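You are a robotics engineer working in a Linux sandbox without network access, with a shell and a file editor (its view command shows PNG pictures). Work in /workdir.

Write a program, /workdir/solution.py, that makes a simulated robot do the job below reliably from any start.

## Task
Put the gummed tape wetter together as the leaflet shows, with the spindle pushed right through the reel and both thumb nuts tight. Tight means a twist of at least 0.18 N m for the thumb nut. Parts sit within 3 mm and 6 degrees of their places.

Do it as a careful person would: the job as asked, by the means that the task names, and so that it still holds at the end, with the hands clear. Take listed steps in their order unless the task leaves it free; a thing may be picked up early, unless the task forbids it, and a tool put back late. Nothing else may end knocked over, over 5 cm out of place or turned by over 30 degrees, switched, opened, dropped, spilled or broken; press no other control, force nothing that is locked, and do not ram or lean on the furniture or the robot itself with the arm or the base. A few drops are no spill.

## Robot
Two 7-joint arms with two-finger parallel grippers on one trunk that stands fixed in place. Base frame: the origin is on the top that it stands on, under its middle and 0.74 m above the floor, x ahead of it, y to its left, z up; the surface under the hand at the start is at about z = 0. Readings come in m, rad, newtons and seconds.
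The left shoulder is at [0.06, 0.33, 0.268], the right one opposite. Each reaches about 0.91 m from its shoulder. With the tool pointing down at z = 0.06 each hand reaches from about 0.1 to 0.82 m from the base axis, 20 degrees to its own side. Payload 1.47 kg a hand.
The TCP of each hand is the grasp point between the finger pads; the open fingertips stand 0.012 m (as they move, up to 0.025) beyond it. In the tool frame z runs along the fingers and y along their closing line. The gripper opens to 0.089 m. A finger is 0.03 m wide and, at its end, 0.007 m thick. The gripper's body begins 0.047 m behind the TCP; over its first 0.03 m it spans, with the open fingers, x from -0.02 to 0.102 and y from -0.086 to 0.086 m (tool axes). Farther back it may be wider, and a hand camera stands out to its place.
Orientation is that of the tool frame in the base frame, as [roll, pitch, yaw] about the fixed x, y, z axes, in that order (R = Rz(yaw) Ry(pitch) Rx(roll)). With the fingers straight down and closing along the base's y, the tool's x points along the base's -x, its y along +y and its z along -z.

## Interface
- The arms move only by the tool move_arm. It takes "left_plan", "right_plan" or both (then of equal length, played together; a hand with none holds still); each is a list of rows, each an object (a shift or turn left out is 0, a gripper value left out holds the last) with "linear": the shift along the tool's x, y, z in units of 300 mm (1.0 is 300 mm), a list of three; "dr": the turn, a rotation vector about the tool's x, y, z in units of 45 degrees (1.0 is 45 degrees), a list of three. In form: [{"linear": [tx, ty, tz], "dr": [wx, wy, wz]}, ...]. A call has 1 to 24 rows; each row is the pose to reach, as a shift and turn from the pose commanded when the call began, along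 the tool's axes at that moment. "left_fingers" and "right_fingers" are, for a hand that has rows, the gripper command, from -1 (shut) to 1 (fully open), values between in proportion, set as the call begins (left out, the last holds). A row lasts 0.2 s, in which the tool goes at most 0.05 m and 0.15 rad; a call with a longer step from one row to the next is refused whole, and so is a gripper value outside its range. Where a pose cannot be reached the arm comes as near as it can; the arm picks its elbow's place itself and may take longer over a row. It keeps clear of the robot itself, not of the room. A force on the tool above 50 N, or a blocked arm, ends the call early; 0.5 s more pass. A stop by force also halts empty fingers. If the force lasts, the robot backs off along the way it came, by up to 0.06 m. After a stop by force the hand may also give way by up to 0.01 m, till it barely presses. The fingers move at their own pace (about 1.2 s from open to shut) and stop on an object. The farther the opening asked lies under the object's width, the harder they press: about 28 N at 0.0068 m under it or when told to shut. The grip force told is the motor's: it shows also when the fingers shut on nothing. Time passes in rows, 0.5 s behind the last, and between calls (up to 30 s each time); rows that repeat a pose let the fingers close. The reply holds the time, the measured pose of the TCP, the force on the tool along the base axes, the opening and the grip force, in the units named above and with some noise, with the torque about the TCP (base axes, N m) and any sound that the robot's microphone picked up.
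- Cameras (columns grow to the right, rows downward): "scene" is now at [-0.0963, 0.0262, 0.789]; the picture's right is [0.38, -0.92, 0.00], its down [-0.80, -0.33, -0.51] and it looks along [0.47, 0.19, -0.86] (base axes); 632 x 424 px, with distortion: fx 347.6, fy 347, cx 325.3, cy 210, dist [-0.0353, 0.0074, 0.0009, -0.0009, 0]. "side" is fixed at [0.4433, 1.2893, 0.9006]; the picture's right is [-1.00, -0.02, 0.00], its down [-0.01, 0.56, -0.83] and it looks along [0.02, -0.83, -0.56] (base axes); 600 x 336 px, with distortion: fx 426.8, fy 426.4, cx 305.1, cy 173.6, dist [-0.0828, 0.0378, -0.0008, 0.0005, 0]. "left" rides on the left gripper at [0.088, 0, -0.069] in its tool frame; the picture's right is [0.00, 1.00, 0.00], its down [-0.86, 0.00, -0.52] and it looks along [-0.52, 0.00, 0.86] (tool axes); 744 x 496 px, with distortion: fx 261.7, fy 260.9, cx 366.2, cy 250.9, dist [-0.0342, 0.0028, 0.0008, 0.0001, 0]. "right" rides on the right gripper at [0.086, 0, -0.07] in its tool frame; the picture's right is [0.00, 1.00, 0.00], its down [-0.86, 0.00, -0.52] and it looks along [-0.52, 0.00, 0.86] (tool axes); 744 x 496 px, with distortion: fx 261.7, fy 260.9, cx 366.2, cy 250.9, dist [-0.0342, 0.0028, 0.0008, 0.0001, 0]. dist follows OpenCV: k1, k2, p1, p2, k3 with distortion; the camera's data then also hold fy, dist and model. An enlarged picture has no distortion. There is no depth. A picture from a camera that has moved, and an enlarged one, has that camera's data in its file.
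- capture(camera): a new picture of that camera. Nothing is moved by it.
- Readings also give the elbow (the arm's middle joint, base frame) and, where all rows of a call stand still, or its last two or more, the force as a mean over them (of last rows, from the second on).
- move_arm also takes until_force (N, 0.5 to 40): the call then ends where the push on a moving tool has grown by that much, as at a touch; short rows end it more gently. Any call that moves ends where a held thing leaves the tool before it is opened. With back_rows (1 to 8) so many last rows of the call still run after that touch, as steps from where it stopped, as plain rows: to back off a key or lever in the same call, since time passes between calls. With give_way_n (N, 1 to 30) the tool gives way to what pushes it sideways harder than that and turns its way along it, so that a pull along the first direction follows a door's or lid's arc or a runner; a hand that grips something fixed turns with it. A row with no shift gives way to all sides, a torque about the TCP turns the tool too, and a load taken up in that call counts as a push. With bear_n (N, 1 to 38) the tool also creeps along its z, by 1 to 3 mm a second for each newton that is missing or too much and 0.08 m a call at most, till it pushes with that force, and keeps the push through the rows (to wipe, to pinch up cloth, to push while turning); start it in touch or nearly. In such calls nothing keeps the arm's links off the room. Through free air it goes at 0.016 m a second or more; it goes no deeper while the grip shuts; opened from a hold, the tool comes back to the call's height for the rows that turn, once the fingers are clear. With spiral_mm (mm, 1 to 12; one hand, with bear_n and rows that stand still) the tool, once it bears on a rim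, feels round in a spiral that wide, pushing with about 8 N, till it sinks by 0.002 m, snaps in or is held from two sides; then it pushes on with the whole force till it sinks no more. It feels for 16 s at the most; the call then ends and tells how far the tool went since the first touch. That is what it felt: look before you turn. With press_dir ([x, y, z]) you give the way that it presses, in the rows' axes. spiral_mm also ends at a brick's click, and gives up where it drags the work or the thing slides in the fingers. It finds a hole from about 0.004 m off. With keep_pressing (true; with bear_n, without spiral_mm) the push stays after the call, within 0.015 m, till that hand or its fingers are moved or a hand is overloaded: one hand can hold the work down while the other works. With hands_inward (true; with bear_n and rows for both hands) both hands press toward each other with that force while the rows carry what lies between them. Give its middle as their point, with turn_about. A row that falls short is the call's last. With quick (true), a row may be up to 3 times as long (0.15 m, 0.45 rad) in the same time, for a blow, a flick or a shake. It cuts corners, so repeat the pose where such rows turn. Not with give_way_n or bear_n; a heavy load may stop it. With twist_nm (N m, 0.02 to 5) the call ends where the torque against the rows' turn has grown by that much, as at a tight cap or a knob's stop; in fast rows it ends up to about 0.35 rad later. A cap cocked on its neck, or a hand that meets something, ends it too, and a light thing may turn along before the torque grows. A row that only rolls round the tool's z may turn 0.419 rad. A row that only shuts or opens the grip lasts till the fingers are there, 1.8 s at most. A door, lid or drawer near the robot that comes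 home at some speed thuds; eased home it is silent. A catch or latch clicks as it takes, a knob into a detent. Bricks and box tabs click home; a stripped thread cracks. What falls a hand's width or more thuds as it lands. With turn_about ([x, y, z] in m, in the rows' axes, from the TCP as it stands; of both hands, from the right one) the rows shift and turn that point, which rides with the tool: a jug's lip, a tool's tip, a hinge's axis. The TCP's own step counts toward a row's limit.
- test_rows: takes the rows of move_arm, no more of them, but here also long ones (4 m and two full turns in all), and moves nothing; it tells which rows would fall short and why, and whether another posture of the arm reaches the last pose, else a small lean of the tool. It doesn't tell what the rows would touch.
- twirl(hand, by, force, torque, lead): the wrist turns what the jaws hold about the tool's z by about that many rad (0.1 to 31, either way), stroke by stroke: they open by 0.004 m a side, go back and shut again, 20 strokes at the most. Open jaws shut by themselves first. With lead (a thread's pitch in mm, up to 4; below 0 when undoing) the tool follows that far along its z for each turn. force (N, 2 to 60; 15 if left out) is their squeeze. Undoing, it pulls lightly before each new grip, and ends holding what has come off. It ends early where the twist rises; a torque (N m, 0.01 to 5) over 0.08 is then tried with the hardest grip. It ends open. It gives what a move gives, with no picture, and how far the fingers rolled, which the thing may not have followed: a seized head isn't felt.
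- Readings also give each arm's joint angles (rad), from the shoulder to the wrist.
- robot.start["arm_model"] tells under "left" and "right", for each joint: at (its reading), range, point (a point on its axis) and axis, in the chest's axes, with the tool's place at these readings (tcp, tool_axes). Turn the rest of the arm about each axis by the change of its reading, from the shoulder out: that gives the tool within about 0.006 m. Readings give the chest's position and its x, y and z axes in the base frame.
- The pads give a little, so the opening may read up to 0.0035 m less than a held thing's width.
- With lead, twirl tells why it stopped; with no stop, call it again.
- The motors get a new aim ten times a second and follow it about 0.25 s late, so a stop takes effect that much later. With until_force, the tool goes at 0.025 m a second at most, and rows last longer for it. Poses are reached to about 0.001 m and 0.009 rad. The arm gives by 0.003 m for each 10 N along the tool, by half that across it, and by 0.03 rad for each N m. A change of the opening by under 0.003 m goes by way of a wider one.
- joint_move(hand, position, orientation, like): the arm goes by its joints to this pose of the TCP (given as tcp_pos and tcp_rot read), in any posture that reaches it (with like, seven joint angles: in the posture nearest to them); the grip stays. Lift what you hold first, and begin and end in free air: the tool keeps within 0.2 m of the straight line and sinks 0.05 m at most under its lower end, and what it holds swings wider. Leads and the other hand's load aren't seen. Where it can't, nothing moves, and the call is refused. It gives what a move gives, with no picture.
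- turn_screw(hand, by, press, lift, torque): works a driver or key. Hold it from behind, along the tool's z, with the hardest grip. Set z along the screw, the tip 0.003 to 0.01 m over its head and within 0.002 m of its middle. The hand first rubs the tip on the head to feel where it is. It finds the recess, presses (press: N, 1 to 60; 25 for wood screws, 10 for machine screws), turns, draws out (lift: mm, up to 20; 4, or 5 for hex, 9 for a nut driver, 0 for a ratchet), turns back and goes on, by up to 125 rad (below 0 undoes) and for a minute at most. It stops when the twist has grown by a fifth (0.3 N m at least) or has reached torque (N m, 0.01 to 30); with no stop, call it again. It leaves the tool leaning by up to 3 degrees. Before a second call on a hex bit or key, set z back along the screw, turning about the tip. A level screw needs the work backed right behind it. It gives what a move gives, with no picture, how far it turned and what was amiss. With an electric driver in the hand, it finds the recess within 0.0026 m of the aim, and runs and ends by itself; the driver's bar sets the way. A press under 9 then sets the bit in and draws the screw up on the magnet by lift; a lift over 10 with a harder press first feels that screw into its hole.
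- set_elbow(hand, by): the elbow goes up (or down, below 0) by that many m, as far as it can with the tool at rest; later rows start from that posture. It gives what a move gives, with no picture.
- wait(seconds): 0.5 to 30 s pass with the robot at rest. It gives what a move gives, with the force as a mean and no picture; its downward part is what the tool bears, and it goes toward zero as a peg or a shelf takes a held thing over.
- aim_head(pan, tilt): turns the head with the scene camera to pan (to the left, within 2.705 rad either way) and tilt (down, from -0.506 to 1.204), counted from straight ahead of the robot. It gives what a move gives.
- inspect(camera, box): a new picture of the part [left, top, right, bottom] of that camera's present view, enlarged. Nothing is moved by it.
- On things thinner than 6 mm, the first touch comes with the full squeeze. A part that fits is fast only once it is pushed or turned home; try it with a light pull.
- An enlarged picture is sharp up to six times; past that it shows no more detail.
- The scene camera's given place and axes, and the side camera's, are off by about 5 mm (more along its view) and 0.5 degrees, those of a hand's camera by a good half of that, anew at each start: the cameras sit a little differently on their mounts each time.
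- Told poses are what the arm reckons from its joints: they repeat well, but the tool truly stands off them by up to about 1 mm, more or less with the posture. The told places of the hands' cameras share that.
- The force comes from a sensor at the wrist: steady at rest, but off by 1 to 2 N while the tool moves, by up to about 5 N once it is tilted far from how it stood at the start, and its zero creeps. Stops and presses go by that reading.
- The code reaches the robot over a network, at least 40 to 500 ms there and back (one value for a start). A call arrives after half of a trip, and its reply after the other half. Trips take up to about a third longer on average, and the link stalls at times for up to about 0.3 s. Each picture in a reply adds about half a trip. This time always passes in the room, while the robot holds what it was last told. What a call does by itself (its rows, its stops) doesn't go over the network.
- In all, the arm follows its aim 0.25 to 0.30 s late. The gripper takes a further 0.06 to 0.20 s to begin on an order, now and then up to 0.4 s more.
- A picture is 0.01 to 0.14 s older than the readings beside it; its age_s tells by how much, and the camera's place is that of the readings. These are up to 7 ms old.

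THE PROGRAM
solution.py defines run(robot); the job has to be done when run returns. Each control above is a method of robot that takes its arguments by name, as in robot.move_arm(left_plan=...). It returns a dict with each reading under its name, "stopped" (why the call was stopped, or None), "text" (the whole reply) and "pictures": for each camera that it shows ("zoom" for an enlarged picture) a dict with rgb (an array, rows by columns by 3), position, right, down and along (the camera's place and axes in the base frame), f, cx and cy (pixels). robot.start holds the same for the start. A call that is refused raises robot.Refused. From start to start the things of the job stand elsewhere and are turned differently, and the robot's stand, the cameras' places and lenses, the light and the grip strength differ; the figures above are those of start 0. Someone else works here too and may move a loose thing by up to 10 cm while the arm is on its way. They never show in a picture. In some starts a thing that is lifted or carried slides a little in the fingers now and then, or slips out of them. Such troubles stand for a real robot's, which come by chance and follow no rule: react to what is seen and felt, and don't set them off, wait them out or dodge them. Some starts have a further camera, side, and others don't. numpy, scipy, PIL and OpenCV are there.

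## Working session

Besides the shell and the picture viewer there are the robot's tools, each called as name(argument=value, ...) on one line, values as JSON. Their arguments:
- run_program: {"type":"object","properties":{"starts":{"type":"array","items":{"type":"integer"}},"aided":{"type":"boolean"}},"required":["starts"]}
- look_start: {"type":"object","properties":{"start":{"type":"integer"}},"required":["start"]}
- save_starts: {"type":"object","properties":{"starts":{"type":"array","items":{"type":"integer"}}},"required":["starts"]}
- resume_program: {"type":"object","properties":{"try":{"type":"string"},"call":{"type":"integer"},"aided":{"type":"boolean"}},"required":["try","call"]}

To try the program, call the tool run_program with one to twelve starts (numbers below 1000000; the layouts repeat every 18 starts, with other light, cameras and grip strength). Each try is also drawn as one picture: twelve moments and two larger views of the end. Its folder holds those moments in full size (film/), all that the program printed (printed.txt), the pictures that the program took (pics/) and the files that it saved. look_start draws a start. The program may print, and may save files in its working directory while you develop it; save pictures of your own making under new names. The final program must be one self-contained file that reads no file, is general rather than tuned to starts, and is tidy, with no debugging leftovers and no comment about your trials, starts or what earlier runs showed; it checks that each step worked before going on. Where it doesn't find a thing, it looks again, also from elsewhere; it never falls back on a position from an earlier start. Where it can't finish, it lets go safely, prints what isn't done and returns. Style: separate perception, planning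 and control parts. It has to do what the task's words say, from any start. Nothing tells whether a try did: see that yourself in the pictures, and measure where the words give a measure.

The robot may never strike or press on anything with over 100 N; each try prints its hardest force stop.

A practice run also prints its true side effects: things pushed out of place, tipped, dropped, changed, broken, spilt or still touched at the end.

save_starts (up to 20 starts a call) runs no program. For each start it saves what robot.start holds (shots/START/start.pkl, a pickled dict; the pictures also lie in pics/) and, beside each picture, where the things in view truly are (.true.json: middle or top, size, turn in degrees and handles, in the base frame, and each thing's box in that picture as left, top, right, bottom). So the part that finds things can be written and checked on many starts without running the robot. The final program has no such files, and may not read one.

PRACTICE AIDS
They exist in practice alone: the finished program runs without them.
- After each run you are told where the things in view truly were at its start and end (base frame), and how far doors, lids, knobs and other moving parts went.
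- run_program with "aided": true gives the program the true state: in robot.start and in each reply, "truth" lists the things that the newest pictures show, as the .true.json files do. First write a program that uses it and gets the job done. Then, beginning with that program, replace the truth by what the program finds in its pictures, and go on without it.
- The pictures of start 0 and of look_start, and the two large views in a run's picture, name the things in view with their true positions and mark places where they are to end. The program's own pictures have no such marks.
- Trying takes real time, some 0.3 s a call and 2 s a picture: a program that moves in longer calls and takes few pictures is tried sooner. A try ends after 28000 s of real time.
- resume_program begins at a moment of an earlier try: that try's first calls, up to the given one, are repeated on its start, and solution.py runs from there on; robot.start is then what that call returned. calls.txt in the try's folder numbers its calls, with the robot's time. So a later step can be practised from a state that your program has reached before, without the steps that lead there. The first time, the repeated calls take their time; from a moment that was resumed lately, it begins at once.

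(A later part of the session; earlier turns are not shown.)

```bash
cd /workdir; cat src/2_fit.py src/3_find.py
```

```text
# =============================================================================================
# Perception: pictures, and fitting the edges of a shape to them
# =============================================================================================

def camera_pose(data):
    result = pose(data["position"])
    result[:3, :3] = np.column_stack([data["right"], data["down"], data["along"]])
    return result


def behind_balls(eye, points, balls):
    """Which points are hidden from the eye by one of the balls (x, y, z, radius)."""
    toward = balls[:, :3] - eye
    along = unit(points - eye) @ toward.T
    return ((along > 0) & ((toward ** 2).sum(1) - along ** 2 < balls[:, 3] ** 2)
            & (along < norm(points - eye, axis=1)[:, None] + balls[:, 3])).any(1)


def behind_bodies(eye, points, bodies, grow=0.8 * MM):
    """Which points are hidden from the eye by one of the bodies (shape, pose)."""
    hidden = np.zeros(len(points), bool)
    for shape, place in bodies:
        corners = shape.hull_points()
        ball = np.r_[apply(place, corners.mean(0)), norm(corners - corners.mean(0), axis=1).max() + 2 * grow]
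        near = np.flatnonzero((norm(ball[:3] - eye) < 1.2 * ball[3]) | behind_balls(eye, points, ball[None]))
        if len(near):
            hides = partial(shape.hides, eye=apply(inv(place), eye), grow=grow)
            hidden[near] |= by_chunks(hides, apply(inv(place), points[near]))
    return hidden


class Picture:
    """A picture with its camera, and the robot as it stood: the camera's own hand, and balls round the rest."""

    def __init__(self, data, camera, balls, tool=None, opening=0.0):
        self.camera, self.balls, self.tool = camera, balls, tool
        self.rgb = np.asarray(data["rgb"])
        self.size = np.array(self.rgb.shape[1::-1])
        self.focal = np.array([data["f"], data.get("fy", data["f"])])
        self.centre = np.array([data["cx"], data["cy"]])
        self.dist = np.asarray(data.get("dist", np.zeros(5)), float)
        self.told = camera_pose(data)
        self.place = self.told
        self.blockers = [(POST, np.eye(4))] + ([] if tool is None else [(hand_shape(round(opening / MM)), tool)])
        self.levels = []

    @property
    def eye(self):
        return self.place[:3, 3]

    def project(self, points):
        """Pixels and depths of points; whatever lies far out of view gets the pixel (-1, -1)."""
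        local = (points - self.eye) @ self.place[:3, :3]
        depth = local[..., 2]
        x, y = local[..., 0] / np.maximum(depth, 1e-6), local[..., 1] / np.maximum(depth, 1e-6)
        k1, k2, p1, p2, k3 = self.dist
        r2 = np.minimum(x * x + y * y, 4.0)
        gain = 1 + r2 * (k1 + r2 * (k2 + r2 * k3))
        bent = np.stack([x * gain + 2 * p1 * x * y + p2 * (r2 + 2 * x * x),
                         y * gain + 2 * p2 * x * y + p1 * (r2 + 2 * y * y)], -1)
        return np.where((r2 < 4.0)[..., None], bent * self.focal + self.centre, -1.0), depth

    def inside(self, pixels, border=0):
        return ((pixels >= border) & (pixels <= self.size - 1 - border)).all(-1)

    def rays(self, pixels):
        matrix = np.array([[self.focal[0], 0, self.centre[0]], [0, self.focal[1], self.centre[1]], [0, 0, 1]])
        flat = cv2.undistortPoints(np.asarray(pixels, float).reshape(-1, 1, 2), matrix, self.dist)[:, 0]
        return np.c_[flat, np.ones(len(flat))] @ self.place[:3, :3].T

    def on_plane(self, pixels, height):
        rays = self.rays(pixels)
        return self.eye + rays * ((height - self.eye[2]) / np.minimum(rays[:, 2], -1e-3))[:, None]

    def sharpness(self, points):
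        """How much the picture tells about points on the bench: most from near by and from above."""
        toward = self.eye - points
        return (0.3 * np.maximum(toward[..., 2], 0)) ** 2 / (toward ** 2).sum(-1) ** 2

    def blocked(self, points, others=(), grow=0.8 * MM):
        return by_chunks(partial(behind_balls, self.eye, balls=self.balls), points) \
            | behind_bodies(self.eye, points, [*self.blockers, *others], grow)

    def level(self, index):
        """The picture halved so many times, with the dark tones stretched, and the slope of its grain."""
        while len(self.levels) <= index:
            if self.levels:
                image = cv2.pyrDown(self.levels[-1][0])
            else:
                tones = (2000 * np.sqrt(np.arange(256) + 5)).astype(np.uint16)
                image = cv2.GaussianBlur(tones[self.rgb], (0, 0), 0.7)
            grain = np.median(norm(image[::4, 2::4].astype(float) - image[::4, :-2:4], axis=2)) / 2
            self.levels.append((image, max(grain, 25.0)))
        return self.levels[index]


@dataclass
class Fit:
    place: np.ndarray
    support: float      # the share of the edges in view that the pictures bear out
    length: float       # how much edge was in view
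    mount: np.ndarray   # the correction of the camera's mount, where that was fitted too


def visible_edges(shape, place, picture, others, step):
    """Points on the edges that the picture should show, in the shape's frame, and their directions."""
    eye = apply(inv(place), picture.eye)
    points, directions = shape.outline(eye, step)
    keep = picture.inside(picture.project(apply(place, points))[0], 4)
    keep &= norm(np.cross(directions, unit(points - eye)), axis=1) > 0.3
    points, directions = points[keep], directions[keep]
    if len(points):
        keep = ~shape.hides(points, eye, -0.25 * MM) & ~picture.blocked(apply(place, points), others)
        points, directions = points[keep], directions[keep]
    return points, directions


def seek_edges(picture, points, directions, span):
    """Looks across each edge point, within the span, for the picture's edge.

    Returns the direction in which a shift of the point shows, how far along it the edge lies, and
    how distinct it is (0 to 1).
    """
    pixels, depth = picture.project(points)
    along = unit(picture.project(points + 1e-4 * directions)[0] - pixels)
    across = np.c_[along[:, 1], -along[:, 0]]
    reach = span * picture.focal[0] / np.median(depth)
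    level = int(max(0, np.ceil(np.log2(reach / 9))))
    image, grain = picture.level(level)
    reach = max(reach / 2 ** level, 2.0)
    steps = np.arange(-np.ceil(reach) - 2, np.ceil(reach) + 3)
    profile = np.zeros((len(points), len(steps), 3))
    for aside in (-2.25, -0.75, 0.75, 2.25):
        spots = (pixels / 2 ** level + aside * along)[:, None] + steps[:, None] * across[:, None]
        profile += cv2.remap(image, spots.astype(np.float32), None, cv2.INTER_LINEAR, borderMode=cv2.BORDER_REPLICATE)
    slope = norm(profile[:, 2:] - profile[:, :-2], axis=2) / 8
    before, here, after = slope[:, :-2], slope[:, 1:-1], slope[:, 2:]
    merit = ((here >= before) & (here > after)) * np.sqrt(here) * np.exp(-(steps[2:-2] / reach) ** 2)
    best = np.arange(len(points)), merit.argmax(1)
    nudge = 0.5 * (before[best] - after[best]) / (before[best] - 2 * here[best] + after[best] - 1e-9)
    offset = (steps[2:-2][best[1]] + np.clip(nudge, -0.5, 0.5)) * 2 ** level * depth / picture.focal[0]
    distinct = np.clip((here[best] / grain - 1.3) / 3, 0, 1) * (merit[best] > 0)
    flat = (pixels - picture.centre) / picture.focal
    return np.c_[across, -(across * flat).sum(1)] @ picture.place[:3, :3].T, offset, distinct


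def fit_edges(shape, guess, pictures, slack, spans, others=(), axes=None, mount_slack=(0,) * 6):
    """Moves a shape from the guess till its edges lie on those of the pictures.

    slack: how far the guess may be off, as three shifts and three turns along the given axes (the
    shape's own if left out). spans: how far to look for edges, round by round. With mount_slack the
    mount of the camera that took the pictures is fitted as well.
    """
    axes = (guess if axes is None else axes)[:3, :3]
    scale = np.r_[slack, mount_slack]
    step = np.clip(norm(np.ptp(shape.hull_points(), axis=0)) / 90, 0.7 * MM, 3 * MM)
    cameras = [picture.place for picture in pictures]
    state, place, support, count = np.zeros(12), guess, 0.0, 0
    for span in spans:
        views = [(p, *visible_edges(shape, place, p, others, step)) for p in pictures]
        views = [view for view in views if len(view[1])]
        count = sum(len(view[1]) for view in views)
        if count < 12:
            support = 0.0
            break
        for _ in range(2):
            rows, offsets, weights, fine = [], [], [], []
            for picture, points, directions in views:
                points = apply(place, points)
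                normal, offset, distinct = seek_edges(picture, points, directions @ place[:3, :3].T, span)
                lens = picture.place[:3, :3]
                rows.append(np.c_[normal @ axes, np.cross(points - place[:3, 3], normal) @ axes,
                                  -normal @ lens, -np.cross(points - picture.eye, normal) @ lens] * scale)
                offsets.append(offset)
                weights.append(distinct)
                fine.append(np.maximum(0.9 * norm(points - picture.eye, axis=1) / picture.focal[0], 0.45 * MM))
            rows, offsets, weights, fine = map(np.concatenate, (rows, offsets, weights, fine))
            width = np.maximum(span / 3, fine / 2)
            change = np.zeros(12)
            for _ in range(4):
                pull = weights / (width ** 2 + (offsets - rows @ change) ** 2) / 6
                change = np.linalg.solve(rows.T * pull @ rows + np.eye(12), rows.T * pull @ offsets - state)
            support = np.mean(weights * np.exp(-0.5 * ((offsets - rows @ change) / fine) ** 2))
            state += change
            shift, turn, *mount = (state * scale).reshape(4, 3)
            place = pose(guess[:3, 3] + axes @ shift, axes @ turn) @ pose(-guess[:3, 3]) @ guess
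            for picture, camera in zip(pictures, cameras):
                picture.place = camera @ pose(*mount)
    for picture, camera in zip(pictures, cameras):
        picture.place = camera
    return Fit(place, support, count * step, pose(*(state * scale)[6:].reshape(2, 3)))


WIDE_SPANS = (0.012, 0.008, 0.005, 0.003, 0.0015, 0.001)
FINE_SPANS = (0.004, 0.002, 0.001)


def clearly_better(fit, other):
    return other if other.support > fit.support + 0.07 else fit


def fit_resting(thing, pictures, others, spans):
    """Fits a thing that lies at about the height and the lean noted for it."""
    kind, upright = thing.kind, abs(thing.place[2, :3]) > 0.75
    lean = {REEL: 0.03, SPINDLE: 0.05}.get(kind, 0.01 if kind.grips else 0.003)
    slack = np.r_[np.where(upright, 0.0007, 0.008), np.where(upright, 0.1, lean) * (1 - kind.axis)]
    return fit_edges(kind.shape, thing.place, pictures, slack, spans, others)


def fit_askew(thing, pictures, others, spans):
    """Fits a part that may lie higher, lower or more aslant than noted."""
    slack = np.r_[0.007, 0.007, 0.007, 0.15 * (1 - thing.kind.axis)]
    return fit_edges(thing.kind.shape, thing.place, pictures, slack, spans, others)


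def fit_lying(thing, pictures, others, spans):
    fit = fit_resting(thing, pictures, others, spans)
    if thing.kind.grips and fit.support < 0.8:
        return clearly_better(fit, fit_askew(thing, pictures, others, WIDE_SPANS))
    return fit


def fit_held(thing, tool, pictures):
    """Fits a part between the fingers, where it can only have slid or turned in the plane of the pads."""
    shape, tip = thing.kind.shape, 0.0 if thing.kind is REEL else 1.0
    fit = fit_edges(shape, thing.place, pictures, (0.0012, 0.0003, 0.0006, 0.005, 0.015 * tip, 0.005), FINE_SPANS[1:], axes=tool)
    for slide, spans in ((0.003, FINE_SPANS), (0.008, WIDE_SPANS)):
        if fit.support < 0.85:
            slack = (slide, 0.0003, slide, 0.005, 30 * slide * tip, 0.005)
            fit = clearly_better(fit, fit_edges(shape, thing.place, pictures, slack, spans, axes=tool))
    return fit


# =============================================================================================
# Perception: finding the bench and the things on it by their colours
# =============================================================================================
# Colours are judged against the blue bench top nearby, which takes out the cast and the exposure
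# of the camera and the colour of the light.

BENCH, GREY, DARK, LIGHT, RED, WOOD, YELLOW, PAPER = range(8)


def ramp(values, zero, one):
    return np.clip((values - zero) / (one - zero), 0, 1)


def blur(image, sigma):
    return cv2.GaussianBlur(image, (0, 0), sigma)


def sample(image, pixels):
    spots = np.resize(pixels.astype(np.float32), (len(pixels) // 1000 + 1, 1000, 2))
    return cv2.remap(image, spots, None, cv2.INTER_LINEAR).reshape(-1, *image.shape[2:])[:len(pixels)]


class Colours:
    """How much each pixel of a picture belongs to each class of colour, and where the view is open."""

    def __init__(self, picture):
        self.picture = picture
        width, height = picture.size // 3
        pixels = (grid(range(height), range(width))[:, ::-1] + 0.5) * picture.size / (width, height) - 0.5
        self.sights = picture.on_plane(pixels, 0)
        self.open = ~picture.blocked(self.sights, grow=3 * MM).reshape(height, width)
        warmth, greenness, brightness = self.against_bench().transpose(2, 0, 1)
        plain = ramp(warmth, 0.58, 0.44)
        grey = plain * ramp(warmth, 0.07, 0.15) * ramp(abs(greenness), 0.13, 0.08)
        dark = np.maximum(grey * ramp(brightness, 0.05, -0.25), plain * ramp(brightness, -0.35, -0.7))
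        light = np.maximum(grey * ramp(brightness, -0.1, 0.3), plain * ramp(brightness, 0.25, 0.5))
        shares = {
            BENCH: ramp(warmth, 0.15, 0.08) * ramp(abs(greenness), 0.1, 0.05) * (1 - dark) * (1 - light),
            GREY: np.max([grey, dark, light], 0), DARK: dark, LIGHT: light,
            RED: ramp(greenness, -0.08, -0.18) * ramp(warmth, 0.35, 0.55),
            WOOD: ramp(warmth, 0.38, 0.52) * ramp(greenness, -0.1, -0.04) * ramp(greenness, 0.17, 0.11),
            YELLOW: ramp(greenness, 0.1, 0.17) * ramp(warmth, 0.45, 0.7),
            PAPER: ramp(warmth, 0.15, 0.25) * ramp(warmth, 0.75, 0.6) * ramp(brightness, -0.1, 0.3)}
        self.classes = {colour: (255 * share).astype(np.uint8) for colour, share in shares.items()}

    def against_bench(self):
        """Warmth, greenness and brightness as logarithms, less those of the bench, the coolest thing in view."""
        red, green, blue = np.log(blur(self.picture.rgb.astype(np.float32), 0.9) + 8).transpose(2, 0, 1)
        tones = np.dstack([red - blue, green - (red + blue) / 2, (red + green + blue) / 3])
        coarse = cv2.resize(tones, self.open.shape[::-1], interpolation=cv2.INTER_AREA)
        usable = self.open & (coarse[..., 2] > 3.3) & (coarse[..., 2] < 5.45)
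        bench = coarse[..., 0] < np.percentile(coarse[..., 0][usable] if usable.any() else 0, 3) + 0.07
        for sigma in (9, 9, 9, 9, 9, 9, 4):
            bench = cv2.morphologyEx((bench & usable).astype(np.float32), cv2.MORPH_OPEN, np.ones((3, 3))) + 1e-9
            sums = np.dstack([coarse * bench[..., None], bench])
            sums = blur(sums, sigma) + 0.02 * blur(sums, 16) + 1e-3 * sums.mean((0, 1))
            nearby = sums[..., :3] / sums[..., 3:]
            bench = (abs(coarse - nearby) < (0.075, 0.05, 0.6)).all(2)
        return tones - cv2.resize(nearby, tuple(self.picture.size))

    def at(self, points, colour, open_view):
        """The colour's share at some points, and how much the picture has to say there."""
        pixels, _ = self.picture.project(points)
        weight = sample(open_view.astype(np.float32), (pixels - 1) / 3) * self.picture.inside(pixels, 2)
        return sample(self.classes[colour], pixels) / 255, weight


def find_bench(views):
    """The bench top: its pose, with y toward its back, and its half length and half depth."""
    axis = np.arange(-1.3, 1.3, 0.01)
    cells = grid(axis, axis, [0])
    shares, weights = np.array([view.at(cells, BENCH, view.open) for view in views]).swapaxes(0, 1)
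    blue = (shares * weights).max(0) > 0.7
    blue = cv2.morphologyEx(blue.reshape(len(axis), -1).astype(np.uint8), cv2.MORPH_OPEN, np.ones((5, 5)))
    _, patches, stats, _ = cv2.connectedComponentsWithStats(cv2.dilate(blue, np.ones((9, 9))))
    points = cells[(blue * (patches == 1 + stats[1:, cv2.CC_STAT_AREA].argmax())).ravel() > 0]

    def bounds(turn):
        return np.percentile(apply(turned(Z, -turn), points)[:, :2], (0.1, 99.9), axis=0)

    turn = min(np.arange(-180, 0) * DEG, key=lambda turn: np.ptp(bounds(turn), axis=0) @ (1, 1.2))
    low, high = bounds(turn)
    return turned(Z, turn) @ pose((*(low + high) / 2, 0)), (high - low) / 2


# What each kind shows from above, as patches: colour, height over its origin, x and y extent (mm).
LOOKS = {
    FRAME: ((RED, 8, (-174, 174), (-49, 49)),),
    LEAFLET: ((PAPER, 5, (-208, 208), (-93, -60)), (PAPER, 5, (-208, 208), (-93, 60))),
    HOLDER: ((WOOD, 6, (-95, 95), (-55, 55)),),
    RACK: ((WOOD, 5, (-112, 112), (-35, 35)),),
    BUNDLE: ((WOOD, 16, (-119, 119), (-36, 36)),),
    REEL: ((WOOD, 10, (-57, 57), (-8, 8)), (WOOD, 42, (-40, 40), (-8, 8))),
    FLAT_REEL: ((WOOD, 8, (-52, 52), (-52, 52)),),
    TROUGH: ((YELLOW, 4, (-27, 27), (-22, 22)),),
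    SPINDLE: ((DARK, 0, (-12, 12), (-45, 2)), (GREY, 0, (-11, 11), (-45, 44)), (LIGHT, 0, (-8, 8), (4, 42))),
    BAR: ((LIGHT, 3, (-11, 11), (-44, 44)), (GREY, 3, (-11, 11), (-44, 44))),
    WETTING: ((LIGHT, 0, (-19, 19), (-16, 16)), (GREY, 0, (-16, 16), (-22, 22))),
    PRESSURE: ((DARK, 0, (-11, 11), (-16, 16)), (GREY, 0, (-5, 5), (-33, 33))),
    GUIDE: ((YELLOW, 0, (-8, 8), (-16, 16)),),
    NUT: ((DARK, 3, (-10, 10), (-10, 10)), (GREY, 3, (-10, 10), (-10, 10))),
}


class Chart:
    """A part of the bench seen from above: at any height, how much of a colour the pictures agree on."""
    CELL = 3 * MM

    def __init__(self, views, points):
        self.views, self.open = views, [view.open for view in views]
        axes = [np.arange(low, high, self.CELL) for low, high in zip(points.min(0)[:2] - 0.08, points.max(0)[:2] + 0.08)]
        self.cells, self.size = grid(*axes, [0]), [len(axis) for axis in axes]
        self.outside = cKDTree(points[:, :2]).query(self.cells[:, :2], distance_upper_bound=0.08)[0]
        self.wanted = np.flatnonzero(self.outside < 1)

    def cover(self, thing):
        """Leaves out the pixels that a thing accounts for; where parts may lie on it, only those of its colour."""
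        for index, view in enumerate(self.views):
            covered = behind_bodies(view.picture.eye, view.sights, [thing.body], 2.5 * MM).reshape(view.open.shape)
            if thing.kind in (FRAME, HOLDER, RACK):
                covered &= cv2.resize(view.classes[LOOKS[thing.kind][0][0]], covered.shape[::-1]) > 100
            self.open[index] = self.open[index] & ~covered

    def layer(self, colour, height):
        points = self.cells[self.wanted] + height * Z
        total, weights = 0, 0.01
        for view, mask in zip(self.views, self.open):
            share, weight = view.at(points, colour, mask)
            weight = weight * view.picture.sharpness(points)
            total, weights = total + share * weight, weights + weight
        layer = np.zeros(len(self.cells), np.float32)
        layer[self.wanted] = total / weights
        return layer.reshape(self.size)

    def stencil(self, xs, ys, turn):
        """Weights that take the mean over a patch less the mean over a band round it."""
        band = min(5 + 0.05 * max(np.ptp(xs), np.ptp(ys)), 10)
        half = int((np.hypot(np.abs(xs).max(), np.abs(ys).max()) + 3 * band) * MM / self.CELL)
        axis = np.arange(-half, half + 1) * self.CELL / MM
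        x, y, _ = apply(turned(Z, -turn), grid(axis, axis, [0])).T
        outside = np.max([xs[0] - x, x - xs[1], ys[0] - y, y - ys[1]], 0)
        inner, outer = ramp(outside, 1.5, -1.5), ramp(abs(outside - 1.3 * band), 0.8 * band, 0.4 * band)
        return (inner / inner.sum() - outer / outer.sum()).reshape(len(axis), -1).astype(np.float32)

    def matches(self, kind, height, count):
        """The best places for a thing of this kind with its origin at this height, each with its merit."""
        turns = np.arange(0, 360 if kind in (LEAFLET, SPINDLE) else 10 if kind is NUT else 180, 10 if kind.grips else 4) * DEG
        patches = [(self.layer(colour, height + z * MM), xs, ys) for colour, z, xs, ys in LOOKS[kind]]
        best, best_turn, found = np.zeros(len(self.cells)), np.zeros(len(self.cells)), []
        for turn in turns:
            merit = np.mean([cv2.filter2D(layer, -1, self.stencil(xs, ys, turn), borderType=cv2.BORDER_CONSTANT).ravel()
                             for layer, xs, ys in patches], 0) * (self.outside < 0.055)
            if kind is LEAFLET:    # it stands to be read, so it faces the robot
                merit *= unit(self.cells) @ turned(Z, turn)[:3, 1] > 0.2
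            best, best_turn = np.maximum(merit, best), np.where(merit > best, turn, best_turn)
        for _ in range(count):
            cell = best.argmax()
            found.append((best[cell], pose(self.cells[cell] + height * Z, Z * best_turn[cell])))
            best[norm(self.cells - self.cells[cell], axis=1) < (0.025 if kind.grips else 0.07)] = -1
        return found


def best_pictures(pictures, thing, others):
    """The few pictures that show a thing best, of those that show a good part of it."""
    points = thing.corners()
    points = points[::len(points) // 30 + 1] + 0.002 * Z
    seen = {picture: np.mean(picture.inside(picture.project(points)[0], 4) & ~picture.blocked(points, others))
            for picture in pictures}
    return sorted((picture for picture in pictures if seen[picture] > 0.3),
                  key=lambda picture: -seen[picture] ** 2 * picture.sharpness(thing.place[:3, 3]))[:4]


def search(chart, kind, known):
    """A further thing of this kind, if the colours and the edges in the pictures bear one out."""
    heights = {REEL: (0.068,), GUIDE: (0.031, kind.rest)}.get(kind, (kind.rest,))
    guesses = [match for height in heights for match in chart.matches(kind, height, 3)]
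    least = max(0.25, max(merit for merit, _ in guesses) - 0.15)
    guesses = [(merit, place) for merit, place in guesses if merit > least]
    if kind is REEL:
        guesses += [(0.7, holder.place @ pose((x, 0, 0.068))) for holder in known if holder.kind is HOLDER for x in (-0.025, 0.025)]
    turns = {FRAME: (0, 180), HOLDER: (0, 180), SPINDLE: (0, 180), WETTING: (0, 45, 90, 135)}.get(kind, (0,))
    spans = WIDE_SPANS if kind.grips else (0.02, *WIDE_SPANS)
    pictures, others = [view.picture for view in chart.views], [thing.body for thing in known]
    best, best_score = None, 0.8 if kind is LEAFLET else 1.02
    for (merit, place), turn in product(guesses, turns):
        guess = Thing(kind, place @ turned(Z, turn * DEG))
        fit = fit_lying(guess, best_pictures(pictures, guess, others), others, spans)
        if merit + fit.support > best_score and (fit.support > 0.45 or not kind.grips):
            best, best_score = Thing(kind, fit.place if kind.grips else levelled(fit.place)), merit + fit.support
    return best


def suspects(chart, kind):
    """Poses at any height at which the colours alone suggest a part of this kind, each with its merit."""
    found = [match for height in np.arange(0.008, 0.11, 0.012) for match in chart.matches(kind, height, 3)]
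    return found + (chart.matches(FLAT_REEL, 0.008, 2) if kind is REEL else [])


def ways_to_lie(kind, near):
    """Things of a kind at a pose, turned about the upright: the right way up, and fallen over."""
    for fall in (None, *kind.falls):
        lie = fall.tipped() if fall else np.eye(4)
        round_from_above = abs(lie[2, :3] @ kind.axis) > 0.9
        for turn in (0,) if round_from_above else range(0, 360 if fall or kind is SPINDLE else 180, 30):
            yield Thing(kind, near @ turned(Z, turn * DEG) @ lie, fall=fall)


def identify(kind, near, pictures, others):
    """The part that close pictures show at about a pose, resting on the bench or lodged on something, or None."""
    def fitted(thing, method, spans):
        """How much edge speaks for the fitted thing rather than against it, its merit, and the thing."""
        fit = method(thing, pictures, others, spans)
        thing = replace(thing, place=fit.place)
        corners = thing.corners()
        amiss = abs(corners[:, 2].min())
        if method is fit_askew and corners[:, 2].min() > 0:
            amiss = min([amiss, *(shape.distance(apply(inv(place), corners)).min() - 0.01 for shape, place in others)])
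        merit = fit.support * min(1, fit.length / enough) - 60 * max(0, amiss - 1.5 * MM)
        return (merit - 0.45) * max(fit.length, enough), merit, thing

    def best_of(things, method):
        rough = sorted((fitted(thing, method, WIDE_SPANS[:4]) for thing in things), key=itemgetter(1), reverse=True)
        return max((fitted(thing, method, WIDE_SPANS[1:]) for *_, thing in rough[:8]), key=itemgetter(0))[1:]

    ways, enough = list(ways_to_lie(kind, near)), 3.2 * norm(np.ptp(kind.shape.hull_points(), axis=0)) + 0.04
    merit, best = best_of([replace(way, place=kind.shape.resting(way.place)) for way in ways], fit_resting)
    if merit < 0.72:
        tilts = [0 * X, *(axis * sign * 30 * DEG for axis in (X, Y) if not axis @ kind.axis for sign in (-1, 1))]
        lodged = best_of([replace(way, place=way.place @ pose(turn=tilt)) for way in ways for tilt in tilts], fit_askew)
        merit, best = lodged if lodged[0] > max(merit + 0.08, 0.62) else (merit, best)
    print("   identify", kind.name, round(merit, 2), best.place[:3, 3], best.place[2, :3], best.fall and best.fall.angle)  # DEV
    return best if merit > (0.62 if best.fall else 0.53) else None
```

```bash
cd /workdir; sed -n 1,340p src/4_plan.py
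```

```text
# =============================================================================================
# Planning: the arms, the room around them, grasps and routes
# =============================================================================================

RANDOM = np.random.default_rng(0)


class Arm:
    """The kinematics of one arm, for many postures at a time."""

    def __init__(self, model, chest):
        self.zero = np.array(model["at"])
        self.low, self.high = np.array(model["range"]).T
        self.points = apply(chest, model["point"])
        self.axes = unit(np.array(model["axis"]) @ chest[:3, :3].T)
        self.tool = pose(model["tcp"])
        self.tool[:3, :3] = Rotation.from_matrix(np.array(model["tool_axes"]).T).as_matrix()
        self.tool = chest @ self.tool
        self.shoulder = self.points[0]

    def forward(self, postures):
        """The joints' points and axes and the tool's pose."""
        carried = np.tile(np.eye(4), (len(postures), 1, 1))
        points, axes = [], []
        for point, axis, angles in zip(self.points, self.axes, (postures - self.zero).T):
            points.append(carried[:, :3, :3] @ point + carried[:, :3, 3])
            axes.append(carried[:, :3, :3] @ axis)
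            cross = np.cross(np.eye(3), axis)
            joint = np.tile(np.eye(4), (len(postures), 1, 1))
            joint[:, :3, :3] += np.sin(angles)[:, None, None] * cross + (1 - np.cos(angles))[:, None, None] * (cross @ cross)
            joint[:, :3, 3] = point - joint[:, :3, :3] @ point
            carried = carried @ joint
        return np.stack(points, 1), np.stack(axes, 1), carried @ self.tool

    def tool_at(self, posture):
        return self.forward(np.array([posture]))[2][0]

    def solve(self, targets, seeds, locked, rounds=25):
        """Postures near the seeds that reach the targets with one joint locked, and whether they do."""
        postures = np.array(seeds, float)
        for _ in range(rounds):
            points, axes, tools = self.forward(postures)
            turn = Rotation.from_matrix(targets[:, :3, :3] @ tools[:, :3, :3].swapaxes(1, 2)).as_rotvec()
            error = np.c_[targets[:, :3, 3] - tools[:, :3, 3], 0.3 * turn]
            slopes = np.concatenate([np.cross(axes, tools[:, None, :3, 3] - points), 0.3 * axes], 2)
            slopes[:, locked] = 0
            step = (slopes @ np.linalg.solve(slopes.swapaxes(1, 2) @ slopes + 2e-4 * np.eye(6), error[..., None]))[..., 0]
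            postures += step / np.maximum(1, norm(step, axis=1) / 0.5)[:, None]
            postures[:, :6] = np.clip(postures[:, :6], self.low[:6] + 0.06, self.high[:6] - 0.06)
        return postures, norm(error, axis=1) < 0.5 * MM

    def reach(self, targets, swivel=0.0):
        """Postures for the targets with the elbow up or, given a swivel of the forearm, to one side."""
        toward = targets[:, :3, 3] - self.shoulder
        seeds = np.tile([0, 0, 0, 1.8, 0, 1.3, 0.0], (len(targets), 1))
        seeds[:, 0] = np.arctan2(toward[:, 1], toward[:, 0]) * self.axes[0, 2]
        _, axes, tools = self.forward(seeds)
        seeds[:, 6] = np.arctan2((np.cross(tools[:, :3, 0], targets[:, :3, 0]) * axes[:, 6]).sum(1),
                                 (tools[:, :3, 0] * targets[:, :3, 0]).sum(1))
        postures, reached = self.solve(targets, seeds, 2)
        if swivel:
            for share in (0.25, 0.5, 0.75, 1, 1):
                postures[:, 4] = swivel * share
                postures, reached = self.solve(targets, postures, 4, 8)
        postures[:, 6] = (postures[:, 6] + np.pi) % (2 * np.pi) - np.pi
        return postures, reached & (abs(postures[:, 6]) < self.high[6] - 0.12)

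    def strain(self, postures):
        """A cost for joints near their ends and for an arm near full stretch."""
        points = self.forward(postures)[0]
        spare = np.minimum(postures - self.low, self.high - postures)
        stretch = norm(points[:, 4] - self.shoulder, axis=1)
        return (np.maximum(0, 1 - spare / [0.4, 0.4, 0.4, 0.25, 0.4, 0.4, 0.8]) ** 2).sum(1) * 3 \
            + np.maximum(0, (stretch - 0.61) / 0.02) ** 2

    def column(self):
        """Balls (x, y, z, radius) round the part of the arm that stays where it is."""
        x, y, top = self.shoulder
        return np.array([(x, y, 0, 0.066), (x - 0.07, y, 0.025, 0.032), *((x, y, z, 0.056) for z in np.arange(0.025, top + 0.02, 0.025))])

    def links(self, postures):
        """Balls round the links: those of the shoulder first, those of the wrist last."""
        points, axes, tools = self.forward(postures)
        shoulder, elbow, wrist = points[:, 0], points[:, 3], points[:, 4]
        upward, inward = unit(points[:, 2] - shoulder), -np.sign(self.shoulder[1]) * axes[:, 1]
        backward = axes[:, 4] * np.sign(self.axes[4] @ (self.points[3] - self.points[4]))
        flange = tools[:, :3, 3] - 0.19 * tools[:, :3, 2]
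        balls = [(shoulder + up * upward + aside * inward, 0.062)
                 for up, aside in ((0, 0), (0, 0.06), (0.07, 0.06), (0.14, 0.045), (0.2, 0.01))]
        balls += [(elbow + side * 0.04 * axes[:, 3], 0.06) for side in (-1, 1)]
        balls += [(wrist + back * backward, 0.058) for back in (0.31, 0.25, 0.19, 0.13)]
        balls += [(wrist + back * backward + side * 0.033 * axes[:, 5], 0.052) for back in (0.07, 0) for side in (-1, 1)]
        balls += [(points[:, 6] + (flange - points[:, 6]) * share, 0.045) for share in (-0.7, 0, 1)]
        return np.stack([np.c_[centres, np.full(len(centres), radius)] for centres, radius in balls], 1)

    def balls(self, postures):
        """Balls round the whole arm with its hand."""
        hand = np.array([(0, 0, -0.02, 0.06), (0, 0, -0.07, 0.085), (0, 0, -0.13, 0.06), (0.09, 0, -0.08, 0.03)])
        hands = np.tile(hand, (len(postures), 1, 1))
        hands[..., :3] = riding(self.forward(postures)[2], hand[:, :3])
        return np.hstack([self.links(postures), hands])

    def downward(self, spots):
        """Poses of the tool pointing down, from bearing and reach about the shoulder, height and turn."""
        return np.array([pose((*self.shoulder[:2], 0), Z * bearing) @ pose((reach, 0, height), Z * turn) @ DOWN
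                         for bearing, reach, height, turn in spots])

    @cached_property
    def roaming(self):
        """Postures spread over the arm's range, with the tool pointing down and the wrist not bent far back."""
        spots = RANDOM.uniform((-1.8, 0.17, 0.14, -np.pi), (2.2, 0.55, 0.5, np.pi), (3000, 4))
        tools = self.downward(spots * (np.sign(self.shoulder[1]), 1, 1, 1))
        found = [self.reach(part, swivel) for part, swivel in zip(np.split(tools, 5), (0, 0, 0, -0.8, 0.8))]
        return np.vstack([postures[reached & (postures[:, 5] < 1.9)] for postures, reached in found])


def fixed_balls(arms, spare=0.0):
    """Balls round the robot's fixed parts, with some room to spare round the columns."""
    return np.vstack([POLE, *(arm.column() + (0, 0, 0, spare) for arm in arms.values())])


def surface_points(shape, spacing):
    """Points spread over the faces of a shape made of boxes."""
    points = []
    for corners in shape.corners:
        low, high = corners.min(0), corners.max(0)
        block = grid(*(np.linspace(a, b, max(2, round((b - a) / spacing) + 1)) for a, b in zip(low, high)))
        points.append(block[(np.isclose(block, low) | np.isclose(block, high)).any(1)])
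    return np.vstack(points)


@lru_cache(None)
def hand_points(opening_mm):
    fine = surface_points(hand_shape(opening_mm), 0.008)
    coarse = surface_points(hand_shape(opening_mm), 0.018)
    return np.vstack([fine[fine[:, 2] > -0.03], coarse[coarse[:, 2] <= -0.03], surface_points(CAMERA_BODY, 0.015)])


def ball_gaps(balls, others):
    """The least gap from each ball to any of the others."""
    gaps = by_chunks(lambda chunk: (cdist(chunk, others[:, :3]) - others[:, 3]).min(1), balls[..., :3].reshape(-1, 3), 500)
    return gaps.reshape(balls.shape[:-1]) - balls[..., 3]


def riding(tools, points):
    """Where points that ride on the tool are, for each of its poses."""
    return points @ tools[:, :3, :3].swapaxes(1, 2) + tools[:, None, :3, 3]


def lowest(tools, points):
    return (points @ tools[:, 2, :3].T + tools[:, 2, 3]).min(0)


def rider_gaps(tools, points, balls):
    """The least gap between some balls and points that ride on the tool, for each of its poses."""
    middle = (points.min(0) + points.max(0)) / 2
    gaps = cdist(riding(tools, middle[None])[:, 0], balls[:, :3]) - balls[:, 3] - norm(points - middle, axis=1).max()
    for tool, row in zip(tools, gaps):
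        near = row < 0.06
        if near.any():
            row[near] = cdist(balls[near, :3], apply(tool, points)).min(1) - balls[near, 3]
    return gaps.min(1)


class Room:
    """What is known of the place: the things in it, its walls and the robot's own fixed parts."""
    FAR = 0.06

    def __init__(self, arms):
        self.arms, self.fixed = arms, fixed_balls(arms, 0.012)
        self.things = []
        self.walls = np.zeros((0, 3))    # each as its normal's x and y, and its distance from the origin
        self.spots = np.zeros((0, 3))    # points well inside the bench top
        self.floor = 0.0                 # how high unknown things may stand
        self.ghosts = []                 # things that were suspected, but not borne out by a close look
        self.shunned = []                # stances that have not worked out

    @property
    def frame(self):
        return self.find(FRAME)[0]

    def find(self, kind):
        return [thing for thing in self.things if thing.kind is kind]

    def bodies(self, skip=()):
        return [thing.body for thing in self.things if thing not in skip]

    def missing(self):
        return [kind for kind, count in STOCK.items() if len(self.find(kind)) < count and kind is not BUNDLE]

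    def mistrust(self, hand, tools):
        """A cost for poses of the tool that are like those that have not worked out, or near them."""
        changes = [tools - stance.work for stance in self.shunned if stance.hand == hand]
        return sum(5 * (norm(change, axis=(1, 2)) < 0.2) + 3 * (norm(change[:, :3, 3], axis=1) < 0.05) for change in changes)

    def doubt(self, kind, place):
        """How much speaks against a part lying at a pose: off the bench, in the air, or looked for there in vain."""
        spot = place[None, :3, 3]
        in_the_air = spot[0, 2] - kind.rest > 0.015 and self.point_gaps(spot)[0] > 0.02 + kind.rest
        astray = norm(self.spots - spot * (1, 1, 0), axis=1).min() > 0.06 or ball_gaps(np.c_[spot, 0], self.fixed)[0] < 0.01
        return in_the_air + astray + 0.25 * sum(ghost.kind is kind and apart(ghost.place, place) < 0.035 for ghost in self.ghosts)

    def step_at(self, thing):
        """The step into whose seat a part has found its way by itself, if any."""
        for step in STEPS:
            if step.kind is thing.kind and not thing.fall and all(other.step is not step for other in self.things):
                offset = apply(inv(step.seat(self.frame.place)), thing.place[:3, 3]) / MM
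                if norm(offset - np.clip(offset @ step.way_out, 0, step.travel) * np.array(step.way_out)) < 4:
                    return step
        return None

    def move_frame(self, place):
        """Notes a new place for the frame, with the parts that are in it."""
        change = place @ inv(self.frame.place)
        for thing in self.things:
            if thing.step or thing.kind is FRAME:
                thing.place = change @ thing.place

    def set_bench(self, bench, half):
        """Walls stand behind the bench and beyond its right end."""
        self.walls = np.array([(*bench[:2, axis], bench[:2, axis] @ bench[:2, 3] + half[axis] + gap)
                               for axis, gap in ((0, 0.12), (1, 0.01))])
        spots = apply(bench, grid(*(np.linspace(0.055 - h, h - 0.055, int(h / 0.016)) for h in half), [0]))
        reach = np.min([norm(spots - arm.shoulder, axis=1) for arm in self.arms.values()], 0)
        self.spots = spots[reach < 0.9]

    def point_gaps(self, points, skip=(), radius=0.0):
        """How far points (or balls) are from things and walls, up to FAR. The bench does not count."""
        flat = points.reshape(-1, 3)
        radius = np.broadcast_to(radius, points.shape[:-1]).reshape(-1)
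        gaps = np.full(len(flat), self.FAR)
        for normal_x, normal_y, offset in self.walls:
            gaps = np.minimum(gaps, offset - flat[:, :2] @ (normal_x, normal_y) - radius)
        for shape, place in [*self.bodies(skip), (POST, np.eye(4))]:
            corners = shape.hull_points()
            local = apply(inv(place), flat)
            outside = np.maximum(corners.min(0) - local, local - corners.max(0)).max(1) - radius
            near = np.flatnonzero(outside < self.FAR)
            if len(near):
                gaps[near] = np.minimum(gaps[near], by_chunks(shape.distance, local[near]) - radius[near])
        return gaps.reshape(points.shape[:-1])

    def hand_gaps(self, tools, points, skip=()):
        """The least gap round points that ride on the tool, for each of its poses."""
        return np.minimum(self.point_gaps(riding(tools, points), skip).min(1), rider_gaps(tools, points, self.fixed))

    def arm_gaps(self, hand, postures):
        """The least gap round the links. Of the other arm only the column counts."""
        arm = self.arms[hand]
        links = arm.links(postures)
        outer, wrist, upper = links[:, 2:], links[:, -7:, None], links[:, None, :5]
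        return np.min([self.point_gaps(outer[..., :3], radius=outer[..., 3]).min(1),
                       ball_gaps(outer, np.vstack([POLE, self.arms[other_hand(hand)].column()])).min(1),
                       ball_gaps(links[:, -5:], arm.column()).min(1) + 0.01,
                       (norm((wrist - upper)[..., :3], axis=-1) - (wrist + upper)[..., 3]).min((1, 2)) - 0.008], 0)

    def roomy(self, hand, height, gap):
        """Those of the arm's roaming postures that have the tool over a height and a gap all round."""
        postures = self.arms[hand].roaming
        tools = self.arms[hand].forward(postures)[2]
        hands = self.arms[hand].balls(postures)[:, -4:]
        gaps = np.minimum(self.point_gaps(hands[..., :3], radius=hands[..., 3]), ball_gaps(hands, self.fixed)).min(1)
        return postures[(tools[:, 2, 3] > height) & (gaps + 0.015 > gap) & (self.arm_gaps(hand, postures) > gap)]


def other_hand(hand):
    return HANDS[1 - HANDS.index(hand)]


@dataclass(eq=False)
class Stance:
    """A way for an arm to stand ready at `ready` and go straight on from there to `work`."""
    hand: str
    work: np.ndarray
    ready: np.ndarray
    posture: np.ndarray          # at `ready`
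    work_posture: np.ndarray
    cost: float
    index: int                   # which of the asked poses it is for


def stances(room, hand, works, readies, opening, skip=(), least_gap=2 * MM, swivels=(0,)):
    """The stances that reach the asked poses and keep clear of everything, cheapest first."""
    arm, works, readies = room.arms[hand], np.array(works), np.array(readies)
    points = hand_points(round(opening / MM))
    found = []
    index = np.flatnonzero(lowest(works, points) > room.floor + 1.2 * MM)
    gaps = np.full(len(works), np.nan)
    for swivel in swivels if len(index) else ():
        low, reached = arm.reach(works[index], swivel)
        high, also = arm.solve(readies[index], low, 4 if swivel else 2, 12)
        good = reached & also & (abs(high[:, 6]) < arm.high[6] - 0.12)
        if not good.any():
            continue
        low, high, chosen = low[good], high[good], index[good]
        fresh = chosen[np.isnan(gaps[chosen])]
        if len(fresh):
            halfway = works[fresh].copy()
            halfway[:, :3, 3] = (works[fresh, :3, 3] + readies[fresh, :3, 3]) / 2
            gaps[fresh] = np.min([room.hand_gaps(tools, points, skip) for tools in (works[fresh], halfway, readies[fresh])], 0)
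        arm_gaps = np.minimum(room.arm_gaps(hand, low), room.arm_gaps(hand, high))
        costs = np.maximum(arm.strain(low), arm.strain(high)) + 2 * abs(swivel) \
            + 0.04 / np.maximum(gaps[chosen], MM) + 0.08 / np.maximum(arm_gaps, MM) \
            + 10 * np.arccos(np.clip(-works[chosen, 2, 2], -1, 1)) \
            + room.mistrust(hand, works[chosen])
        found += [Stance(hand, works[i], readies[i], high[k], low[k], costs[k], i)
                  for k, i in enumerate(chosen) if gaps[i] > least_gap and arm_gaps[k] > 3 * MM]
    return sorted(found, key=lambda stance: stance.cost)


HOVER, CLEAR = 0.09, 0.035       # how far off the hand stands ready to pick, and a part to go in
PICK_PLAY, PUT_PLAY = 0.014, 0.008   # how much wider than the part the fingers stand then
SWIVELS = (0, -0.7, 0.7, -1.4, 1.4)


@dataclass(eq=False)
class Goal:
    """Where a part is to be put, and the straight way out of there."""
    place: np.ndarray
    way_out: np.ndarray
    travel: float
    step: Step = None
    lie: np.ndarray = None       # for a part that is being righted, how it is to lie


def goal_of(step, frame):
    return Goal(step.seat(frame), frame[:3, :3] @ step.way_out, step.travel * MM, step)


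@dataclass(eq=False)
class Hold:
    """How a part sits in a hand."""
    tool: np.ndarray             # the tool's pose in the part's frame
    width: float
    cost: float = 0.0


def holds_of(thing, grips, pitches, asides=(0,)):
```

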